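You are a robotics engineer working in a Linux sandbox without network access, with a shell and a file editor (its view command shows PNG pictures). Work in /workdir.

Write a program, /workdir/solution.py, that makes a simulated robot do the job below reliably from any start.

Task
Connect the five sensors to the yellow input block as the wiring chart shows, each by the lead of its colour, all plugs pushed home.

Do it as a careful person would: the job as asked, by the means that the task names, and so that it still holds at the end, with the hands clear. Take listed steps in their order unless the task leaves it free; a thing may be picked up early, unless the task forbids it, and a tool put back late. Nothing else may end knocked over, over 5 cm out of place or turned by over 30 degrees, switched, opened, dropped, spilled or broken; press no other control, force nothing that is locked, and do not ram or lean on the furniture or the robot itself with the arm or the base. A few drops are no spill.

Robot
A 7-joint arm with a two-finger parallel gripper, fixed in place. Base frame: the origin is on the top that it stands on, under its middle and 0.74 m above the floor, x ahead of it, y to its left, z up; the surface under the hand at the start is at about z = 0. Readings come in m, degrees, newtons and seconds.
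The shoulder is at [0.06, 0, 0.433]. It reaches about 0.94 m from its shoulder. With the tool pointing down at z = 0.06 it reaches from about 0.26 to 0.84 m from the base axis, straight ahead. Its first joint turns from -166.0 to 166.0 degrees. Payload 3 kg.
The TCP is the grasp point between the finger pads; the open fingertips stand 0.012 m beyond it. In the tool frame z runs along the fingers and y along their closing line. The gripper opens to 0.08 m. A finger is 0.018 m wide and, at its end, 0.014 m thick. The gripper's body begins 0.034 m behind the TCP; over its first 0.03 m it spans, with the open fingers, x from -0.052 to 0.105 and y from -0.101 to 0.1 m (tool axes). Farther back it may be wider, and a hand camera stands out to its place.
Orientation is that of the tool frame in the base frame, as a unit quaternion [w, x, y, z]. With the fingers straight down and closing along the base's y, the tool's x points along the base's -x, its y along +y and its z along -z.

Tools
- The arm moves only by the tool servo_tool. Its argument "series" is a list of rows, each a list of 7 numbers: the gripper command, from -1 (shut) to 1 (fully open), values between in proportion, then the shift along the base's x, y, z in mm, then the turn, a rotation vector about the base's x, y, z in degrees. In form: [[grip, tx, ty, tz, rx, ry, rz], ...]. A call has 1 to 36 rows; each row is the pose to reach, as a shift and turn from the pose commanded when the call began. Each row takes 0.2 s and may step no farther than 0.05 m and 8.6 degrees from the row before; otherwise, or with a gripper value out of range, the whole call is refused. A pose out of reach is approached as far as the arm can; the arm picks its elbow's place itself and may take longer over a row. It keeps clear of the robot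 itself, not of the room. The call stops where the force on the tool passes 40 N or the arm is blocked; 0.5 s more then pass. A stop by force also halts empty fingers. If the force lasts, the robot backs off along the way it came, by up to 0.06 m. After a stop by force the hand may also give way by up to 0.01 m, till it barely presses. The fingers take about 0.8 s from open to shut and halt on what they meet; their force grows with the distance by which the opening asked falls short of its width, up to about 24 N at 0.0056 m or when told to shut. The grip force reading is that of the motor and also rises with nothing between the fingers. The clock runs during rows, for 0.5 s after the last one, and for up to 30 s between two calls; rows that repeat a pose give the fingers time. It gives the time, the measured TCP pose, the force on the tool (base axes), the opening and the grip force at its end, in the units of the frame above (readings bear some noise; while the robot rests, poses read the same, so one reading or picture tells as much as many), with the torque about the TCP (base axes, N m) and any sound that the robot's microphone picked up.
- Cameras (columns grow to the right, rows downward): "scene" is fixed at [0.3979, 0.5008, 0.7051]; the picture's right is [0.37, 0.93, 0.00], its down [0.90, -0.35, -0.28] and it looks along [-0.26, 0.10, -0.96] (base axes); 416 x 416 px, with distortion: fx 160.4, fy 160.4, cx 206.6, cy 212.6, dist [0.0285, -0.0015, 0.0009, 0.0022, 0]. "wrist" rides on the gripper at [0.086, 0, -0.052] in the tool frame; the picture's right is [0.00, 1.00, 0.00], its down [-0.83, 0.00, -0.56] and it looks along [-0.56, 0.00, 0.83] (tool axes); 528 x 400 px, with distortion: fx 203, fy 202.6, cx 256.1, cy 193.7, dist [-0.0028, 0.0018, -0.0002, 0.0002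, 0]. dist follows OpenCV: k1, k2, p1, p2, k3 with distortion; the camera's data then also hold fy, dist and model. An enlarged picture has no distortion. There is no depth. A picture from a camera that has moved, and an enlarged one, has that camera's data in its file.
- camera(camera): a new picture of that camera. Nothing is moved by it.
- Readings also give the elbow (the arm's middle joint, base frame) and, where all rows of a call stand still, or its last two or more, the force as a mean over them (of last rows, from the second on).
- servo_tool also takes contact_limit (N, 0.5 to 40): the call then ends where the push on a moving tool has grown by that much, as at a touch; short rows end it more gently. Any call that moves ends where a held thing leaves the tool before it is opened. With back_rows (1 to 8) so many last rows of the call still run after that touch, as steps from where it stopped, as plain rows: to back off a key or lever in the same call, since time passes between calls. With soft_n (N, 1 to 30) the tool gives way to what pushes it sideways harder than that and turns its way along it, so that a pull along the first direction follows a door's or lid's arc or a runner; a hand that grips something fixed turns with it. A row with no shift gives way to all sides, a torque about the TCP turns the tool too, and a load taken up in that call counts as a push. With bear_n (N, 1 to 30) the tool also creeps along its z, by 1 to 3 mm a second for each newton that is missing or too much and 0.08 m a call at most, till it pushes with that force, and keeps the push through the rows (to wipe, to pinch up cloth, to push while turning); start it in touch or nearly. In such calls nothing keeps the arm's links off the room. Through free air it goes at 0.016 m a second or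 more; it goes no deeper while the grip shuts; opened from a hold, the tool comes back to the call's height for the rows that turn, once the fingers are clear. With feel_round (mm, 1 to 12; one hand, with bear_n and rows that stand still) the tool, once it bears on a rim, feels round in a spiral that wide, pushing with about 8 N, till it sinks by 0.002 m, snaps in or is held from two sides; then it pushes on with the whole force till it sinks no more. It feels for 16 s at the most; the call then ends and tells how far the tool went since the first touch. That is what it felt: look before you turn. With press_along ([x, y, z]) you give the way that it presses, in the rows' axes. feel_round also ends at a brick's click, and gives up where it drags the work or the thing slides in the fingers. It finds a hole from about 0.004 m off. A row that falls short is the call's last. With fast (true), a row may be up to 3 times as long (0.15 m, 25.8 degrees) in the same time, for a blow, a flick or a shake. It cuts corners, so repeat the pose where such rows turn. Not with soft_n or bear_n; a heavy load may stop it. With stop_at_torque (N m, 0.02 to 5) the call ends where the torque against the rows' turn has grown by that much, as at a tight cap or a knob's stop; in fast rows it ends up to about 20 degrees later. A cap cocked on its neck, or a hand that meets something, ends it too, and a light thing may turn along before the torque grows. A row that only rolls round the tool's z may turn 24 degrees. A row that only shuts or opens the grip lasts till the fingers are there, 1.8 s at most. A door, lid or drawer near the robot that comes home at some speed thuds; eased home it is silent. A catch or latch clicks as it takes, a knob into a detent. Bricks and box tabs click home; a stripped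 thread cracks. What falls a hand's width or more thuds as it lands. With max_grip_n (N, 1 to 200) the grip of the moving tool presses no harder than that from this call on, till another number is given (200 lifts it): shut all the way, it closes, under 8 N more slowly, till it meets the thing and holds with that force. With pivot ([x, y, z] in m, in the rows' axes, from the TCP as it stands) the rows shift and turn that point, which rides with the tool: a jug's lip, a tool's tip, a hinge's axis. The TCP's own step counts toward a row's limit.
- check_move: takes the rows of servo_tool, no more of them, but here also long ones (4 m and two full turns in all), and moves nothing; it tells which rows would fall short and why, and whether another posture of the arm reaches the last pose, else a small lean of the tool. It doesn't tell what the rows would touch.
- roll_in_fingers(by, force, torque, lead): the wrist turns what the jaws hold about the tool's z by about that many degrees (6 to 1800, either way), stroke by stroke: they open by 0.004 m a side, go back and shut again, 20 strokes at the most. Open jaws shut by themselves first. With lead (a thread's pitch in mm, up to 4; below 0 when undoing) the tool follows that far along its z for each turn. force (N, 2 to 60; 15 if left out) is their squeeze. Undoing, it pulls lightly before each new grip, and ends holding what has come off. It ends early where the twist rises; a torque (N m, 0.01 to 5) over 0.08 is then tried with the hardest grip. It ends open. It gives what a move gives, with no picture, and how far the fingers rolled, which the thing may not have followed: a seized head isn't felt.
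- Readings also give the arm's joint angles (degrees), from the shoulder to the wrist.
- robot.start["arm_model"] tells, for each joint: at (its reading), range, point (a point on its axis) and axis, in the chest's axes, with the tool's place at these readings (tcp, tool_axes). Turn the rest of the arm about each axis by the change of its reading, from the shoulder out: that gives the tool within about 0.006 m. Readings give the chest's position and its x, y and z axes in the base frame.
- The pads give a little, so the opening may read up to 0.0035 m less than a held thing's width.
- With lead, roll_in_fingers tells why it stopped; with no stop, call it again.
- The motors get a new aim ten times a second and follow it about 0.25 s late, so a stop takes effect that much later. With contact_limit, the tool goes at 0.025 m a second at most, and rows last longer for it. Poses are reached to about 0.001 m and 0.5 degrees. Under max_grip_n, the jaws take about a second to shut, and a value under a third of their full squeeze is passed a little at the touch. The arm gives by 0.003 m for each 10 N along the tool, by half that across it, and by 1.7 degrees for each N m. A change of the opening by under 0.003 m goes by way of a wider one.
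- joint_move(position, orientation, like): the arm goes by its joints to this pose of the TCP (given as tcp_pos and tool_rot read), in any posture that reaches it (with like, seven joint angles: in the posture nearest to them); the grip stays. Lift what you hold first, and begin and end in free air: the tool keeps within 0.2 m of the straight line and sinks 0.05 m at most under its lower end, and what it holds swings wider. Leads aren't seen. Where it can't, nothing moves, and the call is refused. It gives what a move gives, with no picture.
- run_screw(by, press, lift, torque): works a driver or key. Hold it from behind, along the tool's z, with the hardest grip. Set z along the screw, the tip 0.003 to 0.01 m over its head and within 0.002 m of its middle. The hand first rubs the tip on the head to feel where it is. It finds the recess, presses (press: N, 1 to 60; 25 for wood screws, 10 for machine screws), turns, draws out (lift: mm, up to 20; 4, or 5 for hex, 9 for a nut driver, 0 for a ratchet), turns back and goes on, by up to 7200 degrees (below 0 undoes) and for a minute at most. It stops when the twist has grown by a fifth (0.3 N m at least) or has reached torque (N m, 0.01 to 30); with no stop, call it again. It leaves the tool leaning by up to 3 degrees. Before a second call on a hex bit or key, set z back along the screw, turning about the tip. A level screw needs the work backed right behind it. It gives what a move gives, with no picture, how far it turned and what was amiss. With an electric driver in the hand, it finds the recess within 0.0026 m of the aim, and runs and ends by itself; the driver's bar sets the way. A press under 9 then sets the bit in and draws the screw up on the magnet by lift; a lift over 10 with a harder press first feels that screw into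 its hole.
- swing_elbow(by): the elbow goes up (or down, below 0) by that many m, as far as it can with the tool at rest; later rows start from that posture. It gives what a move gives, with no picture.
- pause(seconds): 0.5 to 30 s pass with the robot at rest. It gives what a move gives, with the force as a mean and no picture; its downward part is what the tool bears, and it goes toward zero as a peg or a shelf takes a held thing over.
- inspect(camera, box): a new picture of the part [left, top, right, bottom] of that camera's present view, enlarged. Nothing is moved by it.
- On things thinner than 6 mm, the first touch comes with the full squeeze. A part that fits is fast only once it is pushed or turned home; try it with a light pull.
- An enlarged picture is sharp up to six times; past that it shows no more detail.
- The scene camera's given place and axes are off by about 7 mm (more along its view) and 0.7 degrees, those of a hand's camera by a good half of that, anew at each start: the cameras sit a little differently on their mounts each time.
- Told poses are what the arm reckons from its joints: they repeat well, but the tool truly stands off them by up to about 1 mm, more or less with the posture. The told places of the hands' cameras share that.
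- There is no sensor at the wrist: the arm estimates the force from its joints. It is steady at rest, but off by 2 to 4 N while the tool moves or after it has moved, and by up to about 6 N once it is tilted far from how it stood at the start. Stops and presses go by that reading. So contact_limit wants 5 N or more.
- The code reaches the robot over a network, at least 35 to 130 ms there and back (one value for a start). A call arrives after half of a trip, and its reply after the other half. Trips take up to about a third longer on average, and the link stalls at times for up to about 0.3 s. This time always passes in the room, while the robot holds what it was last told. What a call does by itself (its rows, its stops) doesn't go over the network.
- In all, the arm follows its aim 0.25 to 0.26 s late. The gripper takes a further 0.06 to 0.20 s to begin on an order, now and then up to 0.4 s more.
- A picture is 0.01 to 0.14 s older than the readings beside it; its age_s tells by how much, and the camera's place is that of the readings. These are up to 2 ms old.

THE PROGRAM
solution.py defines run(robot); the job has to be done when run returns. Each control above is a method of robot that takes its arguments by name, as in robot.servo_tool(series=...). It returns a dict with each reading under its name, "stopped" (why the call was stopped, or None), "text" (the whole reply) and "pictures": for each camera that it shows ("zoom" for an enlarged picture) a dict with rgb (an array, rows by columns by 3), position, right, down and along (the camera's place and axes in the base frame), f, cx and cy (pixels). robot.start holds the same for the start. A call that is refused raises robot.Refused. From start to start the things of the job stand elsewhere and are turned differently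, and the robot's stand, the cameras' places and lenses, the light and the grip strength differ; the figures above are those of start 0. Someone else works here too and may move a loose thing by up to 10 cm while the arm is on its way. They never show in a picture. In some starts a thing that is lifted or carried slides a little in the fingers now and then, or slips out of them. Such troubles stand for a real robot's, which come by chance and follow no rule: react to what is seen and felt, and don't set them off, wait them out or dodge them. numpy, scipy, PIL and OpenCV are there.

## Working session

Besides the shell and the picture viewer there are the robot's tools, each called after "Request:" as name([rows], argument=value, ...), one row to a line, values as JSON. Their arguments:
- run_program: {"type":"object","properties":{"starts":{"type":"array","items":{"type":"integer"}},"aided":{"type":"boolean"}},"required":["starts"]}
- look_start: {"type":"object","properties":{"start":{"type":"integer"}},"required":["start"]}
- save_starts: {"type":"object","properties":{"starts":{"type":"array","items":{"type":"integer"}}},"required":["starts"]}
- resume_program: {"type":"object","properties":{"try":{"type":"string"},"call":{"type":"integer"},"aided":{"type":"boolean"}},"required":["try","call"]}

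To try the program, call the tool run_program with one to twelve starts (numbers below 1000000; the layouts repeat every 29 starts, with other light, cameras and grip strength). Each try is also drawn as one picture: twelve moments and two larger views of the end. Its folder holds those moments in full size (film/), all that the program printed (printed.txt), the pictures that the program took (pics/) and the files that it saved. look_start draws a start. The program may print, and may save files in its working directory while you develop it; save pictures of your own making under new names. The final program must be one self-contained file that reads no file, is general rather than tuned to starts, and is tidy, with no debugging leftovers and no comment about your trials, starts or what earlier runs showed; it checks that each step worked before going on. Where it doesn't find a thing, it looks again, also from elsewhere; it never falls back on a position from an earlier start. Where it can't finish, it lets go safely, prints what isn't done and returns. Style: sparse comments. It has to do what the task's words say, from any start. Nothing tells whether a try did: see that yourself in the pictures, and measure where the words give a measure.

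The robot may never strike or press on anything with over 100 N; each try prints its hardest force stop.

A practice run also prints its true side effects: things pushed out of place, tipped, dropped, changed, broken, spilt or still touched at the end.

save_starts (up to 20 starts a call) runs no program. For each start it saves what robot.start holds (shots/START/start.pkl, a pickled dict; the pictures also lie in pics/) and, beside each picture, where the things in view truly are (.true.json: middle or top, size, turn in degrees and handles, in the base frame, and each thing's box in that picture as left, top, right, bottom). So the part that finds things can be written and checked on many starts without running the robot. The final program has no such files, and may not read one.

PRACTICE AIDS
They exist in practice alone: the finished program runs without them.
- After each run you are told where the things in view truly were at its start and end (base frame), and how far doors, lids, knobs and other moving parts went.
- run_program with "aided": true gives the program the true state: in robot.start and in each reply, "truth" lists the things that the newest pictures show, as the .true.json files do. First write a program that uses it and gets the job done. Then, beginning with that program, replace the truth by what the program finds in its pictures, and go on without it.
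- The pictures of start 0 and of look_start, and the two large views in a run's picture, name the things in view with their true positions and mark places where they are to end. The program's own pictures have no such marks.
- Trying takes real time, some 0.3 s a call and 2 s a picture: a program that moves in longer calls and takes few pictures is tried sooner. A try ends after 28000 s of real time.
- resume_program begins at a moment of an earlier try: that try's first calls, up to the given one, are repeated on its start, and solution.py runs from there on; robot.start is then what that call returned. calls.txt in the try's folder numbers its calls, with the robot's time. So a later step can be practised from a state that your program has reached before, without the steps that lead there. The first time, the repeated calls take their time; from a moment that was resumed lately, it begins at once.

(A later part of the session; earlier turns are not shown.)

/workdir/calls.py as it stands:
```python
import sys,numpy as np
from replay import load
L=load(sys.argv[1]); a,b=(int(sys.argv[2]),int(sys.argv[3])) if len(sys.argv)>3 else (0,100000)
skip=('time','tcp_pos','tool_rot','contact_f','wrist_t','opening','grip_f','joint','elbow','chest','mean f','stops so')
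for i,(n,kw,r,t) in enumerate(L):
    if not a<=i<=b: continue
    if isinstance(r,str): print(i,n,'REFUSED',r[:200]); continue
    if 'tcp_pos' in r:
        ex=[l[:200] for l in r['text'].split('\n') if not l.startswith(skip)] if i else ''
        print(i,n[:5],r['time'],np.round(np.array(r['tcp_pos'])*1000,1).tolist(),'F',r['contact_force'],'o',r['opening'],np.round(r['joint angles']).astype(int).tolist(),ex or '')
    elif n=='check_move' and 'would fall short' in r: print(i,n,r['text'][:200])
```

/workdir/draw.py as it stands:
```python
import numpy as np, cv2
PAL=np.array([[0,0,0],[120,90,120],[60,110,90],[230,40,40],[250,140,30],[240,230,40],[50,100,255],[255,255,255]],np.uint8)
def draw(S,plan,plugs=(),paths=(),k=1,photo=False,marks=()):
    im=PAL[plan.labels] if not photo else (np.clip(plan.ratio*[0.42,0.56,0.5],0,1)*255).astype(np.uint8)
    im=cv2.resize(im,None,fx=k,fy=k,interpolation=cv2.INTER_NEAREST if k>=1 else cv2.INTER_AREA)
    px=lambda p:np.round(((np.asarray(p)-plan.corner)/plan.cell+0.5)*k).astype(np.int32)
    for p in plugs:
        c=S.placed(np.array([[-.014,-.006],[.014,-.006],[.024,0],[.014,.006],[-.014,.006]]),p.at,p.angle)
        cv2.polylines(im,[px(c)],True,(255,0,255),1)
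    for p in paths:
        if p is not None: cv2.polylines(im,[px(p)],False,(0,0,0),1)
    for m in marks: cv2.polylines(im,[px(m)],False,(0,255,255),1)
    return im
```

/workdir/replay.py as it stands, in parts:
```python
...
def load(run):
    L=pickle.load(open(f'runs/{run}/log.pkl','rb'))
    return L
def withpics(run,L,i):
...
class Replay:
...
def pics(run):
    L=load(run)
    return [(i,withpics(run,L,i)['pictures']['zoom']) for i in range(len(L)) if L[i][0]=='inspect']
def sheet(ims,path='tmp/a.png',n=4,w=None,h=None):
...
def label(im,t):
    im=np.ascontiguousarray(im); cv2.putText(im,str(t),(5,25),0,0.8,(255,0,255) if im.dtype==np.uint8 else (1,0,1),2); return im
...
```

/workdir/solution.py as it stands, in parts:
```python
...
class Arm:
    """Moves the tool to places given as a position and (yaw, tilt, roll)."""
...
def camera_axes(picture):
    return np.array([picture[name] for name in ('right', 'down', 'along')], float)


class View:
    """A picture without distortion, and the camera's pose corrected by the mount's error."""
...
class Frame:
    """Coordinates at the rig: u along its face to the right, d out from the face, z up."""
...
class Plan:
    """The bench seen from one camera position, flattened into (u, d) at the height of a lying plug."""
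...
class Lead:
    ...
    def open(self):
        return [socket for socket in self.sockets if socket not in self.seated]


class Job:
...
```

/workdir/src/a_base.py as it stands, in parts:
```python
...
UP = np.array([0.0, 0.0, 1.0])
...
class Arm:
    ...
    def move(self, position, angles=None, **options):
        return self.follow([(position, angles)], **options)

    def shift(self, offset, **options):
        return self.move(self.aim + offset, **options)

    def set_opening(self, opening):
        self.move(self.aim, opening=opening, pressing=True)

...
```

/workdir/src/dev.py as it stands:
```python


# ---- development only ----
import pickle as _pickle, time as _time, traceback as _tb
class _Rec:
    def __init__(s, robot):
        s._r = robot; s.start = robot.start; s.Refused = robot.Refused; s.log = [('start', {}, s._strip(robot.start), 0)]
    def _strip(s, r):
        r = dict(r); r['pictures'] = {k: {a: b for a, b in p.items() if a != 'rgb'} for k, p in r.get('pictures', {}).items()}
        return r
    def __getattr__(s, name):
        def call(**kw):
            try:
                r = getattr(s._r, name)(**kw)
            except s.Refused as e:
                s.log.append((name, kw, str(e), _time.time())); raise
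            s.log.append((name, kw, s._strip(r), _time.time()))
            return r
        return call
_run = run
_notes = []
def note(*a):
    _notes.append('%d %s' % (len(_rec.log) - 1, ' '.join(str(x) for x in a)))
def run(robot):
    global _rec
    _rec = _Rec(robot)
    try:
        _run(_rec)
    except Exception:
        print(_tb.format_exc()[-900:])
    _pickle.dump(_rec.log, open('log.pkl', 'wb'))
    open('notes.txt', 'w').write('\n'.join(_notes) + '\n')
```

```bash
cd /workdir && cut -c1-230 runs/015_start5/notes.txt | sed 's/np.float64//g'
```

```text
24 look [('r', [], [(108, 106, 1), (67, 111, 7)]), ('o', [], [(-110, 145, 10), (-69, 138, 10)]), ('y', [], [(-154, 186, -22), (-193, 169, -23)]), ('b', [], [(240, 78, -24), (201, 61, -25)]), ('w', [], [(-21, 71, -8), (21, 77, -8)]
25 drag orange index 44 [-37. 306.] 0 to [-27. 400.] turn 0.0 lift 0.013
29 down 0.3 F -0.3
30 closed 0.0024
38 look [('r', [], [(108, 106, 1), (67, 111, 7)]), ('o', [], [(-93, 234, 10), (-50, 232, 9)]), ('y', [], [(-154, 186, -22), (-193, 169, -22)]), ('b', [], [(240, 78, -24), (202, 61, -25)]), ('w', [], [(-21, 71, -8), (21, 77, -8)])]
39 drag red index 38 [104. 306.] 88 to [106. 365.] turn 0.0 lift 0.013
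43 down 0.3 F 1.2
44 closed 0.0024
52 look [('r', [], [(63, 179, 1), (118, 170, 6)]), ('o', [], [(-93, 235, 10), (-50, 232, 8)]), ('y', [], [(-154, 186, -22), (-193, 169, -22)]), ('b', [], [(240, 78, -24), (202, 61, -25)]), ('w', [], [(-21, 71, -8), (21, 77, -8)])]
53 drag blue index 35 [156. 252.] -79 to [130. 346.] turn 0.0 lift 0.013
57 down 0.4 F 1.6
58 closed 0.0024
66 look [('r', [], [(63, 179, 1), (117, 170, 4)]), ('o', [], [(-93, 235, 10), (-51, 232, 9)]), ('y', [], [(-155, 186, -22), (-193, 169, -23)]), ('b', [], [(161, 157, -20), (214, 177, -19)]), ('w', [], [(-21, 71, -9), (21, 77, -8)]
67 pick white [-21.  71.] -9 Grasp(at=array([-0.02150209,  0.07498858]), angle=(-8.59631965226555), opening=0.024, merit=(3.2000001899898054), tilt=0, shift=-0.004, index=0)
69 close [1.8 1. ] 0.3 1.56
71 down 0.1 F 1.7
72 closed 0.0109
73 carry to 3 roll 0
74 miss [-0.2  0.1  0.1]
75 pushed ['snap'] [ 0.7 -0.7 -0. ] [  0.4 -14.4   2.7] 0.0109
82 look [('r', [], [(63, 179, 1), (118, 171, 5)]), ('o', [], [(-89, 235, 9), (-48, 231, 8)]), ('y', [], [(-154, 186, -22), (-193, 169, -23)]), ('b', [], [(161, 158, -20), (215, 177, -19)]), ('w', [3], [(24, 71, -34)])]
83 pick white [24. 71.] -34 Grasp(at=array([0.0216593 , 0.07754676]), angle=(-10.20418621396442), opening=0.028, merit=(-1.0151043582707646), tilt=15, shift=-0.008, index=0)
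85 close [1.3 1.1] -0.1 1.59
87 down -0.1 F 1.8
88 closed 0.0105
89 carry to 5 roll 0
90 miss [-0.   0.2  0.1]
91 pushed ['snap'] [ 0.7 -1.   0.1] [  1.5 -10.9   0. ] 0.0105
98 look [('r', [], [(63, 179, 0), (118, 171, 5)]), ('o', [], [(-88, 237, 7), (-48, 231, 6)]), ('y', [], [(-154, 186, -22), (-193, 170, -22)]), ('b', [], [(161, 158, -20), (215, 177, -20)])]
99 pick blue [161. 158.] -20 Grasp(at=array([0.16109189, 0.15760708]), angle=(-19.90101877372524), opening=0.024, merit=(4.000000189989805), tilt=0, shift=0, index=0)
101 close [2.  2.1] 0.5 1.59
103 down -0.1 F 1.1
104 closed 0.0109
105 carry to 2 roll 0
106 miss [ 0.2 -0.5  0.6]
107 pushed ['snap'] [ 0.6 -1.  -0.1] [  2.  -13.6  -0.1] 0.0109
114 look [('r', [], [(112, 171, 4), (63, 179, 1)]), ('o', [], [(-89, 237, 7), (-48, 231, 7)]), ('y', [], [(-154, 186, -22), (-193, 170, -23)]), ('b', [2], [(149, 189, -93)])]
115 pick blue [149. 189.] -93 Grasp(at=array([0.14872779, 0.18927079]), angle=(-93.45297580074639), opening=0.024, merit=(4.000000189989805), tilt=0, shift=0, index=0)
117 close [1.3 2.1] 0.7 1.61
119 down -0.0 F -1.5
120 closed 0.0105
121 carry to 9 roll 0
122 miss [-0.3 -0.2  0.4]
123 pushed [] [1.  0.5 0.9] [ -2.  -11.2   3.4] 0.0109
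125 felt [] [1.2 0.2 0.9] [-1.3 -1.   0.5] [1.0, 0.0, 0.0], [0.0, 1.0, 0.0], [0.0, 0.0, 1.0]]
stops so far: 1, the hardest at 40 N
stopped in row 4: it sank and bears again, or is held from two sides; the commanded pose is now the measured one
134 look [('r', [], [(112, 169, 3), (62, 179, 1)]), ('o', [], [(-49, 231, 8), (-89, 237, 7)]), ('y', [], [(-154, 186, -22), (-193, 169, -22)]), ('b', [2], [(145, 186, -85)])]
135 drag blue index 8 [ 81. 186.] 77 to [-46. 265.] turn 0.0 lift 0.013
139 down -0.1 F -0.4
140 closed 0.0024
148 look [('r', [], [(62, 180, -1), (112, 170, 2)]), ('o', [], [(-52, 232, 9), (-124, 252, 40)]), ('y', [], [(-177, 179, -11), (-193, 170, -22)]), ('b', [2], [(21, 266, -87)])]
149 pick blue [ 21. 266.] -87 Grasp(at=array([0.02083842, 0.26582629]), angle=(-86.72633748963881), opening=0.028, merit=(4.000000189989805), tilt=0, shift=0, index=0)
151 close [3.6 2.3] -1.1 1.63
153 down -0.2 F 0.8
154 closed 0.0109
155 carry to 9 roll 0
156 miss [-0.  -0.2  0. ]
157 pushed ['snap'] [1.  0.2 0.6] [  0.1 -10.8   1.8] 0.0109
164 look [('r', [], [(62, 180, 0), (111, 170, 3)]), ('o', [], [(-124, 252, 39), (-53, 232, 9)]), ('y', [], [(-176, 179, -12), (-193, 169, -22)])]
165 pick red [ 62. 180.] 0 Grasp(at=array([0.06150572, 0.17999902]), angle=(-0.03302407675275276), opening=0.024, merit=(4.000000189989805), tilt=0, shift=0, index=0)
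167 close [3.  0.7] -0.7 1.58
169 down -0.0 F -1.3
170 closed 0.0109
172 carry to 0 roll 12
173 miss [-0.3 -0.2 -0.2]
174 pushed ['snap'] [ 0.7  2.6 -0.2] [-1.   2.9  1.3] 0.0109
181 look [('r', [0], [(70, 162, -89)]), ('o', [], [(-53, 232, 9), (-125, 252, 39)]), ('y', [], [(-176, 179, -11), (-193, 169, -22)])]
182 pick red [ 70. 162.] -89 Grasp(at=array([0.06997619, 0.16176827]), angle=(-88.51212952278487), opening=0.024, merit=(4.000000189989805), tilt=0, shift=0, index=0)
184 close [3.  1.6] 0.1 1.61
186 down 0.1 F 1.1
187 closed 0.0105
188 carry to 6 roll 0
189 miss [ 0.7 -0.8  0.3]
190 pushed [] [1.  0.2 0.3] [  1.2 -10.4   0.7] 0.0105
192 felt [] [ 1.7 -1.3 -0.1] [0.4 0.  1.5] [1.0, 0.0, 0.0], [0.0, 1.0, 0.0], [0.0, 0.0, 1.0]]
stops so far: 1, the hardest at 40 N
stopped in row 4: it sank and bears again, or is held from two sides; the commanded pose is now the measured one
201 look [('r', [0], [(65, 158, -82)]), ('o', [], [(-54, 232, 10), (-125, 252, 40)]), ('y', [], [(-176, 179, -11), (-193, 169, -22)])]
202 pick red [ 65. 158.] -82 Grasp(at=array([0.06527844, 0.15792075]), angle=(-81.53706053399114), opening=0.024, merit=(4.000000189989805), tilt=0, shift=0, index=0)
204 close [3.4 1.5] -0.1 1.6
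206 down -0.0 F 0.0
207 closed 0.0105
208 carry to 6 roll 0
209 miss [-0.2 -0.6  0.1]
210 pushed ['snap'] [ 0.8 -0.1  0.4] [  1.4 -12.3  -0.8] 0.0105
217 look [('o', [], [(-54, 231, 9), (-125, 252, 39)]), ('y', [], [(-176, 179, -12), (-193, 169, -23)])]
218 drag yellow index 6 [-186.  232.] -8 to [-138.  247.] turn 0.0 lift 0.03
222 down -0.3 F 0.4
223 closed 0.0024
231 look [('o', [], [(-54, 232, 9), (-125, 253, 40)]), ('y', [], [(-130, 194, -13), (-191, 170, -11)])]
232 pick yellow [-130.  194.] -13 Grasp(at=array([-0.12972277,  0.19375176]), angle=(-12.6182025423592), opening=0.024, merit=(4.000000189989805), tilt=0, shift=0, index=0)
234 close [3.8 1. ] 2.2 1.6
236 down 0.1 F -0.2
237 closed 0.0109
238 carry to 7 roll 0
239 miss [-0.4 -0.9  0.5]
240 pushed ['snap'] [ 0.5  0.6 -0.3] [  0.8 -12.7  -1.8] 0.0109
247 look [('o', [], [(-53, 232, 11), (-125, 252, 39)]), ('y', [7], [(-162, 158, 88)])]
248 pick yellow [-162.  158.] 88 Grasp(at=array([-0.16187931,  0.15750625]), angle=(87.85725409708328), opening=0.024, merit=(4.000000189989805), tilt=0, shift=0, index=0)
250 close [-0.5  0.5] -0.4 1.61
252 down -0.1 F -1.5
253 closed 0.0109
254 carry to 1 roll 0
255 miss [0.3 0.2 0.8]
256 pushed ['snap'] [ 1.2 -1.5 -0.1] [-0.6 -9.  -1.8] 0.0109
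263 look [('o', [], [(-53, 231, 11), (-124, 252, 39)])]
264 pick orange [-53. 231.] 11 Grasp(at=array([-0.05254912,  0.23145167]), angle=(10.509043315951772), opening=0.024, merit=(4.000000189989805), tilt=0, shift=0, index=0)
266 close [2.8 1.1] -0.6 1.58
268 down -0.2 F 0.9
269 closed 0.0109
270 carry to 8 roll 0
271 miss [-0.7  0.1 -0.4]
272 pushed ['snap'] [ 1.   0.4 -0. ] [ -1.2 -12.3   5.1] 0.0109
279 look [('o', [8], [(-91, 227, 104)])]
280 pick orange [-91. 227.] 104 Grasp(at=array([-0.09075344,  0.22706711]), angle=(104.18516760139477), opening=0.024, merit=(4.000000189989805), tilt=0, shift=0, index=0)
282 close [1.2 1.7] 0.2 1.6
284 down -0.5 F 1.2
285 closed 0.0109
286 carry to 4 roll 0
287 miss [0.  0.3 0.7]
288 pushed ['snap'] [ 1.3 -1.1  0.3] [  1.2 -10.1   2.7] 0.0109
295 look []
```

View /workdir/runs/015_start5/film.png

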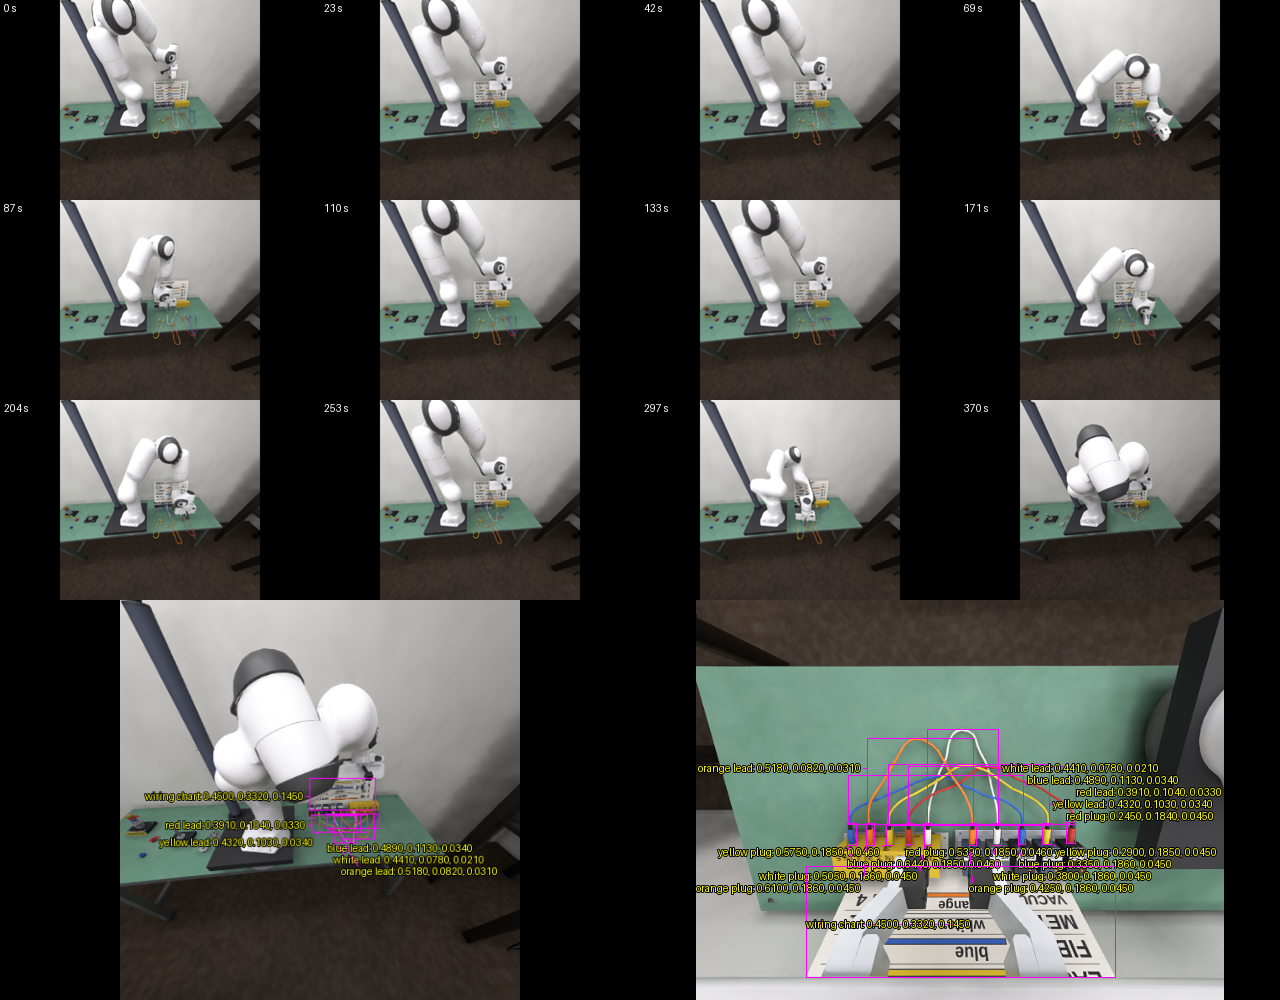

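```bash
cd /workdir && python3 calls.py 015_start5 | grep -n "stopped" | cut -c1-330; python3 calls.py 015_start5 120 127 | cut -c1-300;  python3 calls.py 015_start5 170 176 | cut -c1-300; python3 - <<'EOF'
from replay import *
P=dict(pics('015_start5'))
sheet([label(P[i]['rgb'][::-1,::-1],i) for i in (117,124,184,191)],n=2)
EOF
```

```text
66:119 servo 139.3 [612.2, 12.4, 13.0] F [-0.5, 1.1, -0.2] o 0.0238 [10, 50, -6, 116, 19, 14, -9] ['stopped in row 1: the force on the tool passed its limit at 40 N (the readings are from after the stop); the commanded pose is now the measured one']
70:125 servo 150.9 [645.5, 184.9, 52.9] F [-1.3, -1.0, 0.5] o 0.0109 [10, 50, 6, 107, -13, 24, -64] ['the tool went since the first touch: [0.0002, 0.0003, 0.0]', 'stopped in row 4: it sank and bears again, or is held from two sides; the commanded pose is now the measured one']
99:174 servo 214.8 [246.2, 183.7, 51.6] F [-1.0, 2.9, 1.3] o 0.0109 [22, 33, 22, 163, 35, -7, -81] ['heard: snap', "stopped in row 5: the force on the tool changed by as much as was asked; the commanded pose now lies on the row's line, as far along as the tool got"]
109:192 servo 240.0 [540.9, 186.6, 51.9] F [0.4, 0.0, 1.5] o 0.0105 [17, 41, 3, 127, -9, 13, -64] ['the tool went since the first touch: [0.0005, 0.0011, -0.0005]', 'stopped in row 4: it sank and bears again, or is held from two sides; the commanded pose is now the measured one']
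152:268 servo 337.0 [410.4, -31.7, 12.8] F [-1.1, 0.7, 2.4] o 0.0238 [-62, 54, 36, 140, -105, 29, -32] ["stopped in row 1: the force on the tool changed by as much as was asked; the commanded pose now lies on the row's line, as far along as the tool got"]
120 servo 140.5 [612.2, 12.4, 13.0] F [-0.4, 0.9, 0.4] o 0.0105 [10, 50, -6, 116, 19, 14, -9] 
122 servo 144.9 [644.6, 166.9, 51.6] F [-1.0, 0.5, 1.0] o 0.0105 [9, 49, 6, 108, -12, 24, -65] 
123 servo 146.5 [645.3, 184.6, 52.9] F [-2.0, -11.2, 3.4] o 0.0109 [10, 50, 6, 106, -12, 25, -64] 
125 servo 150.9 [645.5, 184.9, 52.9] F [-1.3, -1.0, 0.5] o 0.0109 [10, 50, 6, 107, -13, 24, -64] ['the tool went since the first touch: [0.0002, 0.0003, 0.0]', 'stopped in row 4: it sank and bears again, or is held from two sides; the commanded pose is now the measured one']
126 servo 152.1 [643.9, 167.1, 52.0] F [-0.3, 2.8, -0.3] o 0.0109 [8, 49, 7, 108, -13, 24, -66] 
127 servo 156.2 [612.9, 12.0, 24.3] F [-0.4, 1.7, 1.1] o 0.0109 [8, 48, -5, 117, 15, 15, -7] 
170 servo 207.8 [525.0, 20.1, 12.9] F [-0.3, 0.5, 0.9] o 0.0109 [2, 44, 0, 133, -1, 2, -86] 
171 check_move would fall short: row 5, 6 (row 5: the arm would meet the robot's body; short by 0.014 m and 0.0 degrees; no clear posture reaches the last pose from here; it does with the tool turned by [-11.0, 11.0
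173 servo 213.1 [245.8, 168.1, 52.0] F [-1.3, -0.1, 0.0] o 0.0109 [20, 33, 22, 164, 34, -8, -84] 
174 servo 214.8 [246.2, 183.7, 51.6] F [-1.0, 2.9, 1.3] o 0.0109 [22, 33, 22, 163, 35, -7, -81] ['heard: snap', "stopped in row 5: the force on the tool changed by as much as was asked; the commanded pose now lies on the row's line, as far along as the tool got"]
175 servo 215.8 [245.0, 182.2, 51.7] F [-1.6, -0.7, -0.6] o 0.0196 [22, 33, 22, 163, 34, -6, -82] 
176 servo 217.0 [245.5, 183.1, 81.7] F [-1.0, 0.4, -0.9] o 0.0196 [24, 24, 22, 166, 35, 0, -80] 
```

View /workdir/tmp/a.png

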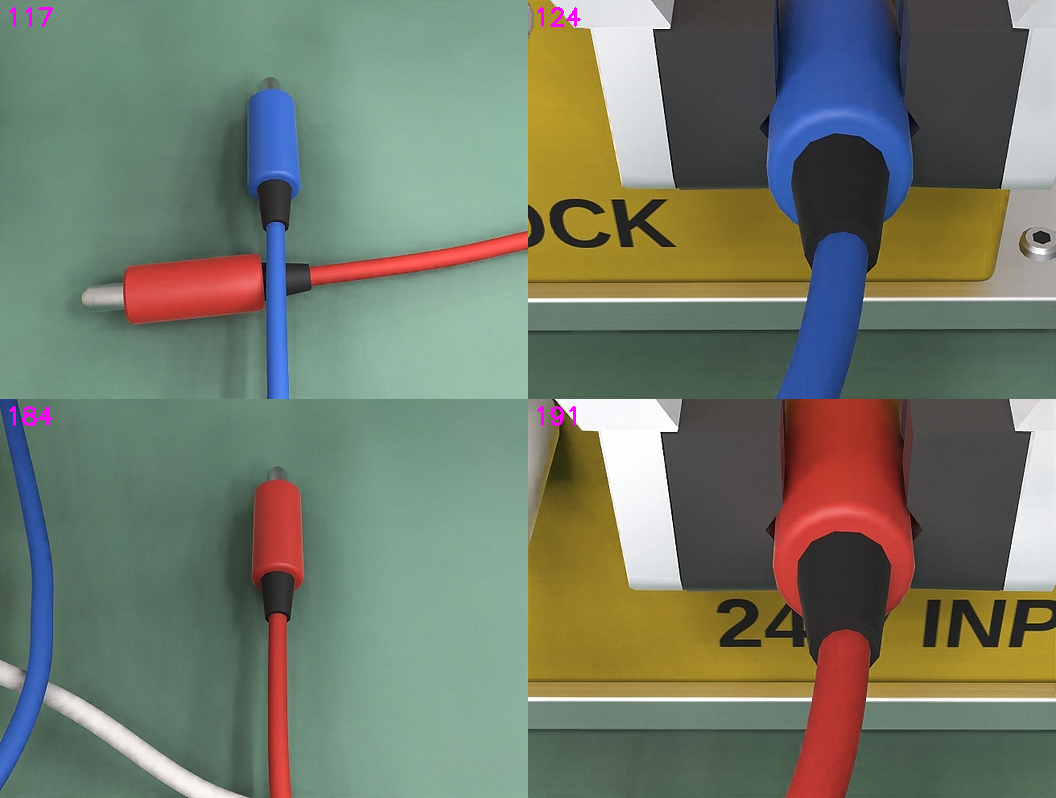

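```bash
cd /workdir && cat > nt.sh <<'EOF'
#!/bin/bash
sed -E 's/np\.float64//g; s/Grasp\(at=array\(\[[^]]*\]\), //; s/([0-9]\.[0-9]{1,4})[0-9]+/\1/g; s/, index=0\)//; s/[(),'"'"']//g' runs/$1/notes.txt | grep -v -E "^[0-9]+ (down|closed|miss)|^stop" | cut -c1-${2:-170}
EOF
chmod +x nt.sh; ./nt.sh 015_start9 | grep -E "pushed|felt|drag|not|no room"; echo; ./nt.sh 015_start16; echo; ./nt.sh 015_start2 | head -40
```

```text
25 drag orange index 37 [-21. 269.] -73 to [ 15. 420.] turn 0.0 lift 0.01
39 drag yellow index 40 [-185.  281.] 51 to [-184.  362.] turn 0.0 lift 0.01
53 drag red index 38 [101. 293.] 83 to [106. 371.] turn 0.0 lift 0.01
67 drag blue index 39 [191. 288.] -54 to [195. 348.] turn 0.0 lift 0.01
89 pushed [snap] [ 0.  -1.4  0.3] [ -4.  -10.5   3. ] 0.010
97 drag white index 16 [-30. 147.] -32 to [-78. 224.] turn 0.0 lift 0.0466
119 pushed [snap] [ 0.1 -0.2  0. ] [ -1.4 -11.4   2.1] 0.010
152 drag blue index 47 [212. 309.] -1 to [214. 339.] turn 0.0 lift 0.01
174 pushed [snap] [-0.2  0.1  0.2] [ 1.5 -1.4  0.3] 0.010
190 pushed [] [0.  0.3 0.4] [ -2.9 -10.5   3.6] 0.010
192 felt [] [ 0.3 -1.1  0.2] [-0.8 -0.3  1.9] .0001 -0.000 0.433]
210 pushed [] [0.4 4.6 0.3] [-0.1  2.2  1.8] 0.010
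212 felt [snap] [ 0.4 -1.2  0.2] [-1.  -0.8  1.3] 01 0.433]
228 pushed [snap] [ 0.2 -0.2  0.4] [ -2.1 -12.    5.5] 0.010
244 pushed [snap] [ 0.1 -2.   0.4] [ -1.9 -10.7   3.7] 0.010
260 pushed [snap] [0.2 1.1 0.2] [  0.1 -11.8   3.1] 0.010
276 pushed [snap] [ 0.1 -0.8  0. ] [ -0.6 -11.    4.2] 0.010
292 pushed [snap] [-0.2  0.3  0.1] [ -0.3 -14.4   2.9] 0.010
308 pushed [snap] [ 0.  -0.9  0. ] [-2.1 -8.8  3. ] 0.010

24 look [r [] [99 73 -13 64 65 -9] o [] [-100 66 -18 -140 52 -19] y [] [-151 180 -12 -107 190 -11] b [] [223 68 18 183 82 17] w [] [11 90 9 -22 92 15]]
25 drag orange index 41 [-194.  229.] 24 to [-222.  361.] turn 0.0 lift 0.01
38 look [r [] [98 73 -13 63 65 -9] o [] [-188 179 -13 -140 194 -17] y [] [-108 189 -11 -152 184 -7] b [] [222 68 19 182 82 18] w [] [-22 92 15 10 91 9]]
39 drag red index 28 [ 71. 235.] -6 to [ 58. 346.] turn 0.0 lift 0.01
52 look [r [] [53 168 -10 84 185 -8] o [] [-188 180 -13 -140 194 -18] y [] [-109 190 -11 -152 184 -7] b [] [182 82 17 222 68 18] w [] [-22 92 15 11 91 12]]
53 drag red index 24 [ 23. 309.] -9 to [ 19. 344.] turn 0.0 lift 0.01
66 look [r [] [80 201 -14 47 204 -9] o [] [-188 179 -13 -140 194 -17] y [] [-108 189 -11 -152 183 -7] b [] [223 68 17 183 82 17] w [] [-22 92 13 11 90 12]]
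67 drag blue index 33 [273. 247.] -23 to [290. 334.] turn 0.0 lift 0.01
80 look [r [] [81 202 -14 47 204 -9] o [] [-188 179 -13 -140 194 -17] y [] [-108 189 -11 -152 184 -7] b [] [207 172 13 255 152 14] w [] [-22 92 13 11 91 12]]
81 pick white [-22.  92.] 13 angle=13.3945 opening=0.02 merit=2.2989 tilt=0 shift=0
83 close [ 2.1 -0.4] -0.1 1.5
87 carry to 3 roll 0
89 pushed [snap] [-0.2 -0.3  0. ] [ 10.3 -10.3   0.6] 0.010
96 look [r [] [20 163 -58 77 200 -44] o [] [-188 179 -13 -140 194 -17] y [] [-108 189 -12 -152 184 -7] b [] [208 171 13 256 151 14] w [3] [21 32 -8]]
97 drag white index 14 [  6. 125.] -17 to [ 94. 220.] turn 0.0 lift 0.0433
110 look [r [] [37 150 -45 77 200 -46] o [] [-188 180 -13 -140 195 -17] y [] [-109 190 -11 -152 184 -7] b [] [207 172 13 255 152 14] w [3] [129 90 -46]]
111 pick white [129.  90.] -46 angle=-33.6978 opening=0.02 merit=0.4000 tilt=15 shift=-0.00
113 close [1.9 0.2] 0.2 1.5
117 carry to 5 roll 0
119 pushed [snap] [ 0.1 -0.9 -0.1] [ 5.9 -7.7 -3.1] 0.010
126 look [r [] [36 149 -48 77 200 -46] o [] [-188 180 -13 -140 194 -18] y [] [-108 190 -11 -152 184 -7] b [] [207 172 13 255 152 14]]
127 pick blue [207. 172.] 13 angle=13.3692 opening=0.02 merit=4.0000 tilt=0 shift=0
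129 close [3.3 0.2] 0.6 1.5
133 carry to 2 roll 0
135 pushed [snap] [-0.2  0.5 -0.3] [ 1.6 -0.4 -2.1] 0.010
142 look [r [] [76 198 -51 35 149 -48] o [] [-188 180 -13 -140 195 -18] y [] [-152 184 -7 -108 189 -11] b [2] [91 144 -66]]
143 pick blue [ 91. 144.] -66 angle=-65.5887 opening=0.02 merit=4.0000 tilt=0 shift=0
145 close [2.  0.3] -0.1 1.6
149 carry to 9 roll 0
151 pushed [snap] [-0.4 -0.4  0.4] [ 5.2 -9.   0.1] 0.01
158 look [r [] [76 198 -51 36 149 -48] o [] [-188 180 -13 -140 195 -17] y [] [-108 190 -11 -152 184 -7]]
159 drag red index 18 [-47. 227.] -49 to [-175.  252.] turn 0.0 lift 0.01
172 look [r [] [-65 176 -52 -16 239 -65] o [] [-188 180 -13 -140 195 -18] y [] [-111 190 -11 -152 184 -7]]
177 look [r [] [-65 176 -52 -16 239 -65] o [] [-187 180 -13 -140 195 -17] y [] [-111 190 -10 -152 184 -7]]
182 look [r [] [-65 176 -52 -16 239 -65] o [] [-187 180 -13 -140 195 -17] y [] [-111 190 -10 -152 184 -6]]
187 look [r [] [-65 176 -52 -16 239 -65] o [] [-188 180 -13 -140 195 -17] y [] [-111 190 -9 -152 184 -6]]
192 look [r [] [-65 176 -52 -16 239 -65] o [] [-187 180 -13 -140 195 -17] y [] [-111 190 -11 -152 184 -6]]
193 drag yellow index 10 [-122.  263.] -8 to [-104.  287.] turn 0.0 lift 0.01
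206 look [r [] [-63 182 -35 -13 242 -51] o [] [-188 180 -13 -140 195 -17] y [] [-152 184 -8 -102 211 -3]]
207 drag yellow index 8 [-103.  275.] -6 to [-84. 298.] turn 0.0 lift 0.01
220 look [r [] [-10 242 -38 -57 196 -22] o [] [-188 179 -13 -140 194 -16] y [] [-152 184 -7 -85 234 -6]]
221 drag yellow index 10 [-92. 307.] 161 to [-79. 334.] turn 0.0 lift 0.01
236 look [r [] [-49 225 -24 -4 247 -42] o [] [-188 180 -13 -140 195 -16] y [] [-153 187 -5 -72 258 145]]
241 look [r [] [-49 225 -24 -4 247 -42] o [] [-188 180 -13 -139 195 -16] y [] [-153 187 -4 -72 257 147]]
246 look [r [] [-49 225 -24 -4 247 -42] o [] [-188 180 -13 -139 195 -16] y [] [-153 187 -5 -73 257 147]]
251 look [r [] [-49 225 -24 -4 247 -42] o [] [-188 180 -13 -139 195 -16] y [] [-153 187 -4 -72 258 145]]
256 look [r [] [-49 225 -24 -4 247 -42] o [] [-188 180 -13 -139 195 -16] y [] [-153 187 -4 -72 257 147]]

26 look [r [] [57 86 4 99 83 4] o [] [-64 134 21 -104 149 18] y [] [-164 126 18 -204 139 18] b [] [146 108 6 188 103 7] w [] [-6 137 12 35 136 -10]]
27 drag orange index 44 [-39. 310.] 44 to [-17. 408.] turn 0.0 lift 0.01
40 look [r [] [57 86 4 99 83 4] o [] [-32 227 21 -86 250 20] y [] [-164 126 18 -204 138 18] b [] [146 108 7 188 102 7] w [] [-6 138 12 35 138 -13]]
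41 drag yellow index 33 [-108.  305.] -21 to [-99. 350.] turn 0.0 lift 0.01
54 look [r [] [57 86 4 99 82 4] o [] [-32 227 21 -85 250 20] y [] [-140 172 22 -188 191 16] b [] [188 102 7 146 108 7] w [] [-5 138 12 36 138 -13]]
55 drag red index 38 [ 96. 280.] -80 to [101. 389.] turn 0.0 lift 0.01
68 look [r [] [55 202 1 118 195 4] o [] [-32 227 21 -85 250 20] y [] [-140 172 22 -188 190 15] b [] [147 108 7 188 102 7] w [] [36 138 -13 -5 138 12]]
69 drag blue index 33 [171. 293.] 48 to [175. 345.] turn 0.0 lift 0.01
82 look [r [] [55 202 1 117 195 4] o [] [-32 228 21 -85 250 20] y [] [-140 172 23 -188 191 16] b [] [142 166 2 195 159 6] w [] [-6 138 12 35 138 -13]]
83 pick white [ 35. 138.] -13 angle=-12.6476 opening=0.02 merit=4.0000 tilt=0 shift=0
85 close [ 2.1 -0. ] -0.1 1.5
89 carry to 3 roll 0
91 pushed [snap] [-0.5 -0.7  0.2] [  7.4 -10.1   2.5] 0.010
98 look [r [] [56 201 9 117 195 4] o [] [-83 162 60 -105 239 53] y [] [-188 191 15 -141 172 17] b [] [142 166 1 195 159 6] w [3] [-173 71 66]]
99 drag white index 26 [-39. 145.] 39 to [-41. 215.] turn 0.0 lift 0.0633
112 look [r [] [117 195 4 57 201 9] o [] [-57 81 53 -104 222 89] y [] [-188 191 16 -140 172 17] b [] [142 166 2 195 159 6] w [] [164 294 -109 39 172 -7]]
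113 drag orange index 40 [ 91. 220.] -49 to [240. 370.] turn 0.0 lift 0.01
126 look [r [] [70 215 11 121 202 12] o [] [108 223 52 65 308 67] y [] [-189 191 16 -141 172 17] b [] [142 172 8 195 159 6] w [] [203 307 -100 65 245 17]]
131 look [r [] [70 215 10 121 202 12] o [] [108 223 52 65 308 67] y [] [-189 191 16 -141 172 17] b [] [142 173 8 195 159 6] w [] [203 307 -99 65 246 17]]
136 look [r [] [70 215 10 121 202 12] o [] [108 223 52 65 308 67] y [] [-189 191 16 -141 172 17] b [] [142 173 8 195 159 6] w [] [203 307 -99 65 246 17]]
141 look [r [] [70 215 10 121 202 12] o [] [108 223 52 65 308 67] y [] [-189 191 16 -141 172 17] b [] [142 173 8 195 159 7] w [] [203 307 -99 66 246 17]]
146 look [r [] [70 215 10 121 202 12] o [] [108 223 52 65 308 67] y [] [-189 191 16 -141 172 17] b [] [142 173 8 195 159 6] w [] [203 307 -99 66 246 17]]
147 pick blue [142. 173.] 8 angle=7.6105 opening=0.01 merit=0.5930 tilt=0 shift=0.00
149 close [2.7 0.5] 0.4 1.5
153 carry to 2 roll 0
155 pushed [snap] [-0.3  0.4 -0.2] [10.5 -8.7 -0.5] 0.010
162 look [r [] [116 205 1 66 217 10] o [] [] y [] [-189 191 16 -141 171 17] b [2] [147 128 -79] w [] []]
163 pick blue [147. 128.] -79 angle=-78.9323 opening=0.02 merit=4.0000 tilt=0 shift=0
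165 close [ 0.2 -0.3] 0.3 1.5
169 carry to 9 roll 0
171 pushed [] [-0.3 -0.6 -0. ] [ 4.7 -7.3  1.6] 0.010
173 felt [snap] [-0.3 -2.4  0.1] [ 1.1  0.  -0.2] 328]
chest axes: [[1.0 0.000 0.0] [-0.000 1.0 0.0] [0.0 0.0 1.0]]
heard: snap
180 look [r [] [116 205 1 66 217 10] o [] [] y [] [-189 191 16 -141 172 17] w [] []]
181 pick red [ 66. 217.] 10 angle=10.2773 opening=0.02 merit=4.0000 tilt=0 shift=0
183 close [2.6 0.1] 0.2 1.5
188 carry to 0 roll 12
190 pushed [] [-0.1  8.5  0.7] [ 0.6 -0.3  3.7] 0.010
192 felt [snap] [-0.9  0.3  1.5] [2.2 0.1 0.1] .0 0.432]
```

```bash
cd /workdir && cat > looks.py <<'EOF'
"""Draw the top-view plans of a run: python3 looks.py RUN first last [k]"""
import sys,numpy as np,cv2,pickle,re
import solution as S
from replay import *
from draw import draw
def calib(run):
    import os
    p=f'runs/{run}/calib.pkl'
    if not os.path.exists(p):
        S.note=lambda *a:None
        arm=S.Arm(Replay(run)); job=S.Job(arm)
        pickle.dump(dict(origin=job.frame.origin,yaw=job.frame.yaw,error=job.eye.error,gain=job.eye.gain,us=job.us,mount=job.eye.mount,axes=job.eye.axes,sockets=job.rig.sockets),open(p,'wb'))
    return pickle.load(open(p,'rb'))
def view(run,L,i,c):
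    p=withpics(run,L,i)['pictures']['zoom']
    j=i
    while isinstance(L[j][2],str) or 'tcp_pos' not in L[j][2]: j-=1
    return S.View(p,np.array(L[j][2]['tcp_pos'])+c['axes']@c['mount']@S.camera_axes(p),c['error'])
def plan_at(run,L,i,c,n=4):
    return S.Plan([view(run,L,k,c) for k in range(i-n+1,i+1)],S.Frame(c['origin'],c['yaw']),c['gain'],(-0.44,0.46),(-0.12,0.44))
if __name__=='__main__':
    run=sys.argv[1]; L=load(run); c=calib(run)
    want=[int(x) for x in sys.argv[2:]]
    ims=[]
    for i in want:
        plan=plan_at(run,L,i,c)
        ims.append(label(draw(S,plan,photo=True)[90:520,130:770],i))
    sheet(ims,n=2)
EOF
python3 looks.py 015_start2 82 98 112 126 && cp tmp/a.png tmp/b.png && python3 looks.py 015_start16 96 158 172 256
```

```text
(no output)
```

View /workdir/tmp/b.png

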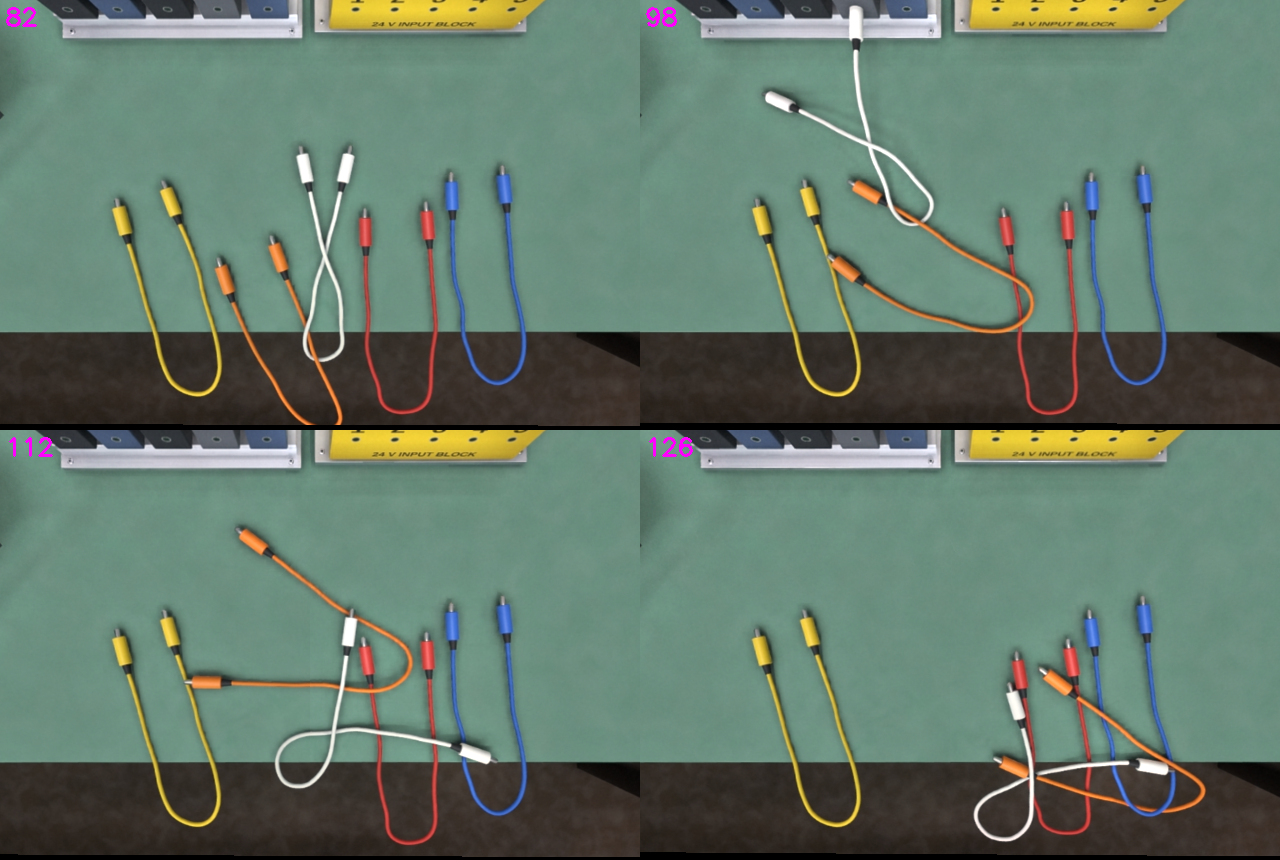

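View /workdir/tmp/a.png

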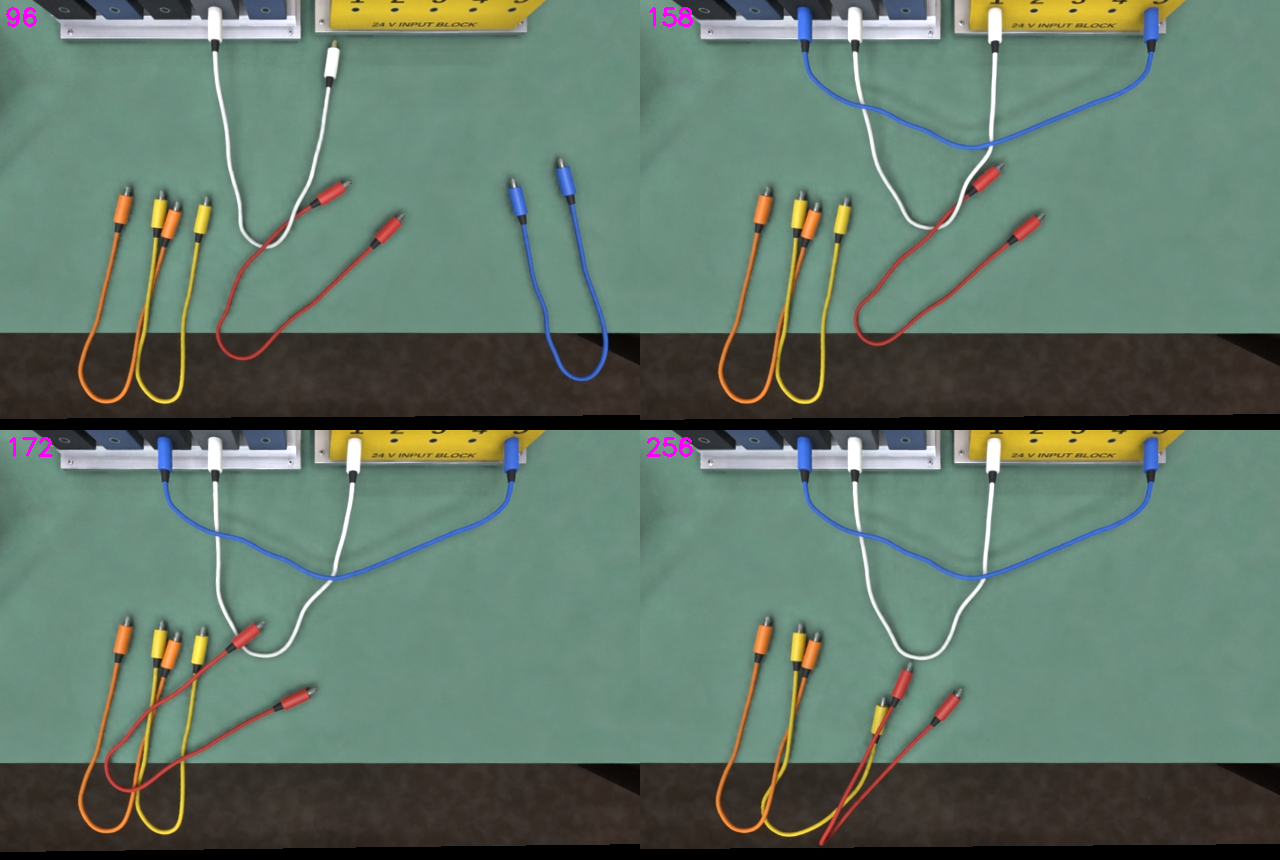

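```bash
cd /workdir && cat > tmp/exp.py <<'EOF'


def run(robot):
    arm = Arm(robot); arm.grip = -1
    def show(tag):
        r = robot.inspect(camera='scene', box=[60, 150, 260, 350])
        t = r.get('truth')
        print(tag, np.round(arm.tcp * 1000, 1), arm.force, arm.sounds, [x for x in (t if isinstance(t, list) else t.get('things', t)) if 'blue plug' in str(x)][-1:])
    show('start')
    for f in (8, 15, 22):
        arm.move(arm.aim, hold=5, bear_n=f, press_along=[0.0, 1.0, 0.0], pressing=True)
        print(f, np.round(arm.tcp * 1000, 1), arm.force, arm.sounds)
    show('pressed')
    arm.shift(np.array([0, 0.006, 0]), step=0.001, pressing=True, hold=1)
    show('more')
    arm.set_opening(0.02)
    arm.shift(UP * 0.05)
    show('released')
EOF
cat src/a_base.py tmp/exp.py src/dev.py > solution.py
```

```text
(no output)
```

Request:
resume_program(try="015_start5", call=123, aided=true)

```text
start 5: the program ran to its end; ended at 157 s after 10 calls; force stops 2, the hardest at 40 N; side effects: none; picture: runs/016_start5/film.png
truly, at the start (base frame, m): red lead middle [0.562, -0.023, 0.002]; red plug middle [0.53, 0.088, 0.006], turned 7.0 degrees; red plug middle [0.572, 0.093, 0.006], turned 2.0 degrees; yellow lead middle [0.246, -0.081, 0.002]; yellow plug middle [0.271, 0.031, 0.006], turned -23.0 degrees; yellow plug middle [0.31, 0.015, 0.006], turned -23.0 degrees; blue lead middle [0.64, 0.023, 0.002]; blue plug middle [0.664, 0.137, 0.006], turned -24.0 degrees; blue plug middle [0.702, 0.12, 0.006], turned -24.0 degrees; white lead middle [0.448, 0.012, 0.002]; white plug middle [0.443, 0.128, 0.006], turned -8.0 degrees; white plug middle [0.485, 0.122, 0.006], turned -8.0 degrees; orange lead middle [0.393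, -0.054, 0.002]; orange plug middle [0.354, 0.055, 0.006], turned 9.0 degrees; orange plug middle [0.395, 0.061, 0.006], turned 9.0 degrees; wiring chart middle [0.45, 0.332, 0.145], turned 0.0 degrees
truly, at the end (base frame, m): red lead middle [0.561, -0.087, 0.002]; red plug middle [0.527, 0.021, 0.006], turned 1.0 degrees; yellow lead middle [0.246, -0.081, 0.002]; yellow plug middle [0.271, 0.031, 0.006], turned -23.0 degrees; yellow plug middle [0.31, 0.015, 0.006], turned -23.0 degrees; blue lead middle [0.489, 0.112, 0.037]; blue plug middle [0.335, 0.186, 0.045], turned 1.0 degrees; blue plug middle [0.644, 0.185, 0.046], turned -3.0 degrees; white lead middle [0.441, 0.077, 0.023]; white plug middle [0.38, 0.186, 0.045], turned -1.0 degrees; white plug middle [0.505, 0.186, 0.045], turned -1.0 degrees; orange lead middle [0.41, -0.144, -0.011]; orange plug middle [0.375, -0.036, 0.006], turned 7.0 degrees; orange plug middle [0.415, -0.031, 0.006], turned 7.0 degrees; wiring chart middle [0.45, 0.332, 0.145], turned 0.0 degrees
start [645.4 184.5  52.8] [ -2.  -11.2   3.4] [] [{'name': 'blue plug', 'centre': [0.645, 0.181, 0.048], 'size': [0.012, 0.012, 0.048], 'yaw': -3.0, 'tilt': 83, 'foot_top_z': [0.037, 0.059]}]
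8 [645.4 184.5  52.8] [-0.2 -8.8  1.6] []
15 [645.2 185.2  52.8] [ -1.7 -14.7   2.1] []
22 [645.1 188.5  52.3] [ -2.  -21.4   4.4] ['snap']
pressed [645.1 188.5  52.3] [ -2.  -21.4   4.4] ['snap'] [{'name': 'blue plug', 'centre': [0.645, 0.185, 0.047], 'size': [0.012, 0.012, 0.048], 'yaw': -3.0, 'tilt': 83, 'foot_top_z': [0.037, 0.058]}]
more [645.4 189.4  51.7] [ -0.9 -30.6   3.4] ['snap'] [{'name': 'blue plug', 'centre': [0.645, 0.186, 0.047], 'size': [0.012, 0.012, 0.048], 'yaw': -3.0, 'tilt': 86, 'foot_top_z': [0.037, 0.056]}]
released [644.2 190.3  60.8] [ 0.2 -0.2 -0.5] ['snap'] [{'name': 'blue plug', 'centre': [0.644, 0.185, 0.046], 'size': [0.012, 0.012, 0.048], 'yaw': -3.0, 'tilt': 88, 'foot_top_z': [0.037, 0.055]}]
```

```bash
cd /workdir && python3 calls.py 015_start2 99 108 | cut -c1-260; python3 calls.py 015_start2 147 158 | cut -c1-200; python3 - <<'EOF'
from replay import *
P=dict(pics('015_start2'))
print([i for i in P if 98<i<113])
sheet([label(P[i]['rgb'][::-1,::-1],i) for i in P if 98<i<105],n=2)
EOF
```

```text
100 servo 118.7 [333.5, 340.3, 75.3] F [0.2, 0.3, 0.1] o 0.0127 [32, 33, 11, 141, -42, 9, -90] 
102 servo 119.8 [332.9, 340.1, 35.6] F [-0.4, -0.1, 0.5] o 0.0127 [38, 40, 5, 137, -46, 4, -87] 
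103 servo 121.3 [333.3, 340.0, 13.6] F [1.8, 0.3, 1.0] o 0.0127 [41, 44, 2, 135, -47, 2, -85] 
104 servo 122.5 [333.0, 340.0, 13.3] F [1.2, 0.2, 1.2] o 0.0022 [41, 44, 2, 135, -47, 2, -85] 
105 servo 125.8 [381.7, 289.9, 25.9] F [0.4, -0.2, 1.1] o 0.0022 [30, 42, 4, 136, -49, 3, -93] 
106 servo 127.3 [381.7, 289.8, 25.9] F [0.6, 0.1, 0.7] o 0.0121 [30, 42, 4, 136, -49, 3, -93] 
107 servo 128.3 [381.5, 289.5, 56.3] F [-0.6, 0.0, -1.3] o 0.0121 [25, 36, 8, 139, -47, 6, -96] 
108 servo 131.4 [341.0, 387.2, 306.8] F [-0.3, -0.2, 0.2] o 0.0202 [32, 2, 27, 136, -27, 51, -57] ['heard: pop, thud, thud']
148 servo 171.9 [479.8, 450.5, 76.0] F [0.9, 0.4, -0.7] o 0.0178 [25, 50, 21, 106, -32, 30, -75] 
150 servo 173.1 [480.3, 450.7, 35.6] F [1.1, 0.2, 0.2] o 0.0178 [27, 55, 18, 103, -34, 28, -74] 
151 servo 174.5 [479.8, 450.6, 13.6] F [-0.2, 0.2, -0.8] o 0.0178 [28, 58, 17, 101, -35, 27, -74] 
152 servo 175.5 [479.8, 450.6, 13.5] F [0.0, 0.4, -1.1] o 0.0106 [28, 58, 17, 101, -35, 26, -74] 
154 servo 180.8 [188.2, 358.0, 52.8] F [-0.5, -0.4, 0.6] o 0.0106 [64, 35, -4, 147, -53, -3, -22] ['heard: thud, thud, thud, thud']
155 servo 182.3 [175.1, 369.8, 52.4] F [10.5, -8.7, -0.5] o 0.0106 [65, 35, -2, 146, -51, -1, -20] ['heard: snap']
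156 servo 183.9 [175.1, 369.8, 52.3] F [0.9, 1.0, -0.1] o 0.0205 [65, 35, -2, 146, -51, -1, -20] 
157 servo 185.0 [172.4, 372.2, 81.2] F [4.6, -3.7, -5.7] o 0.0205 [58, 29, 5, 149, -48, 3, -24] 
158 servo 187.2 [340.6, 387.9, 307.6] F [-1.1, 0.1, 0.3] o 0.0205 [34, 2, 25, 136, -26, 51, -57] 
[101, 109, 110, 111, 112]
```

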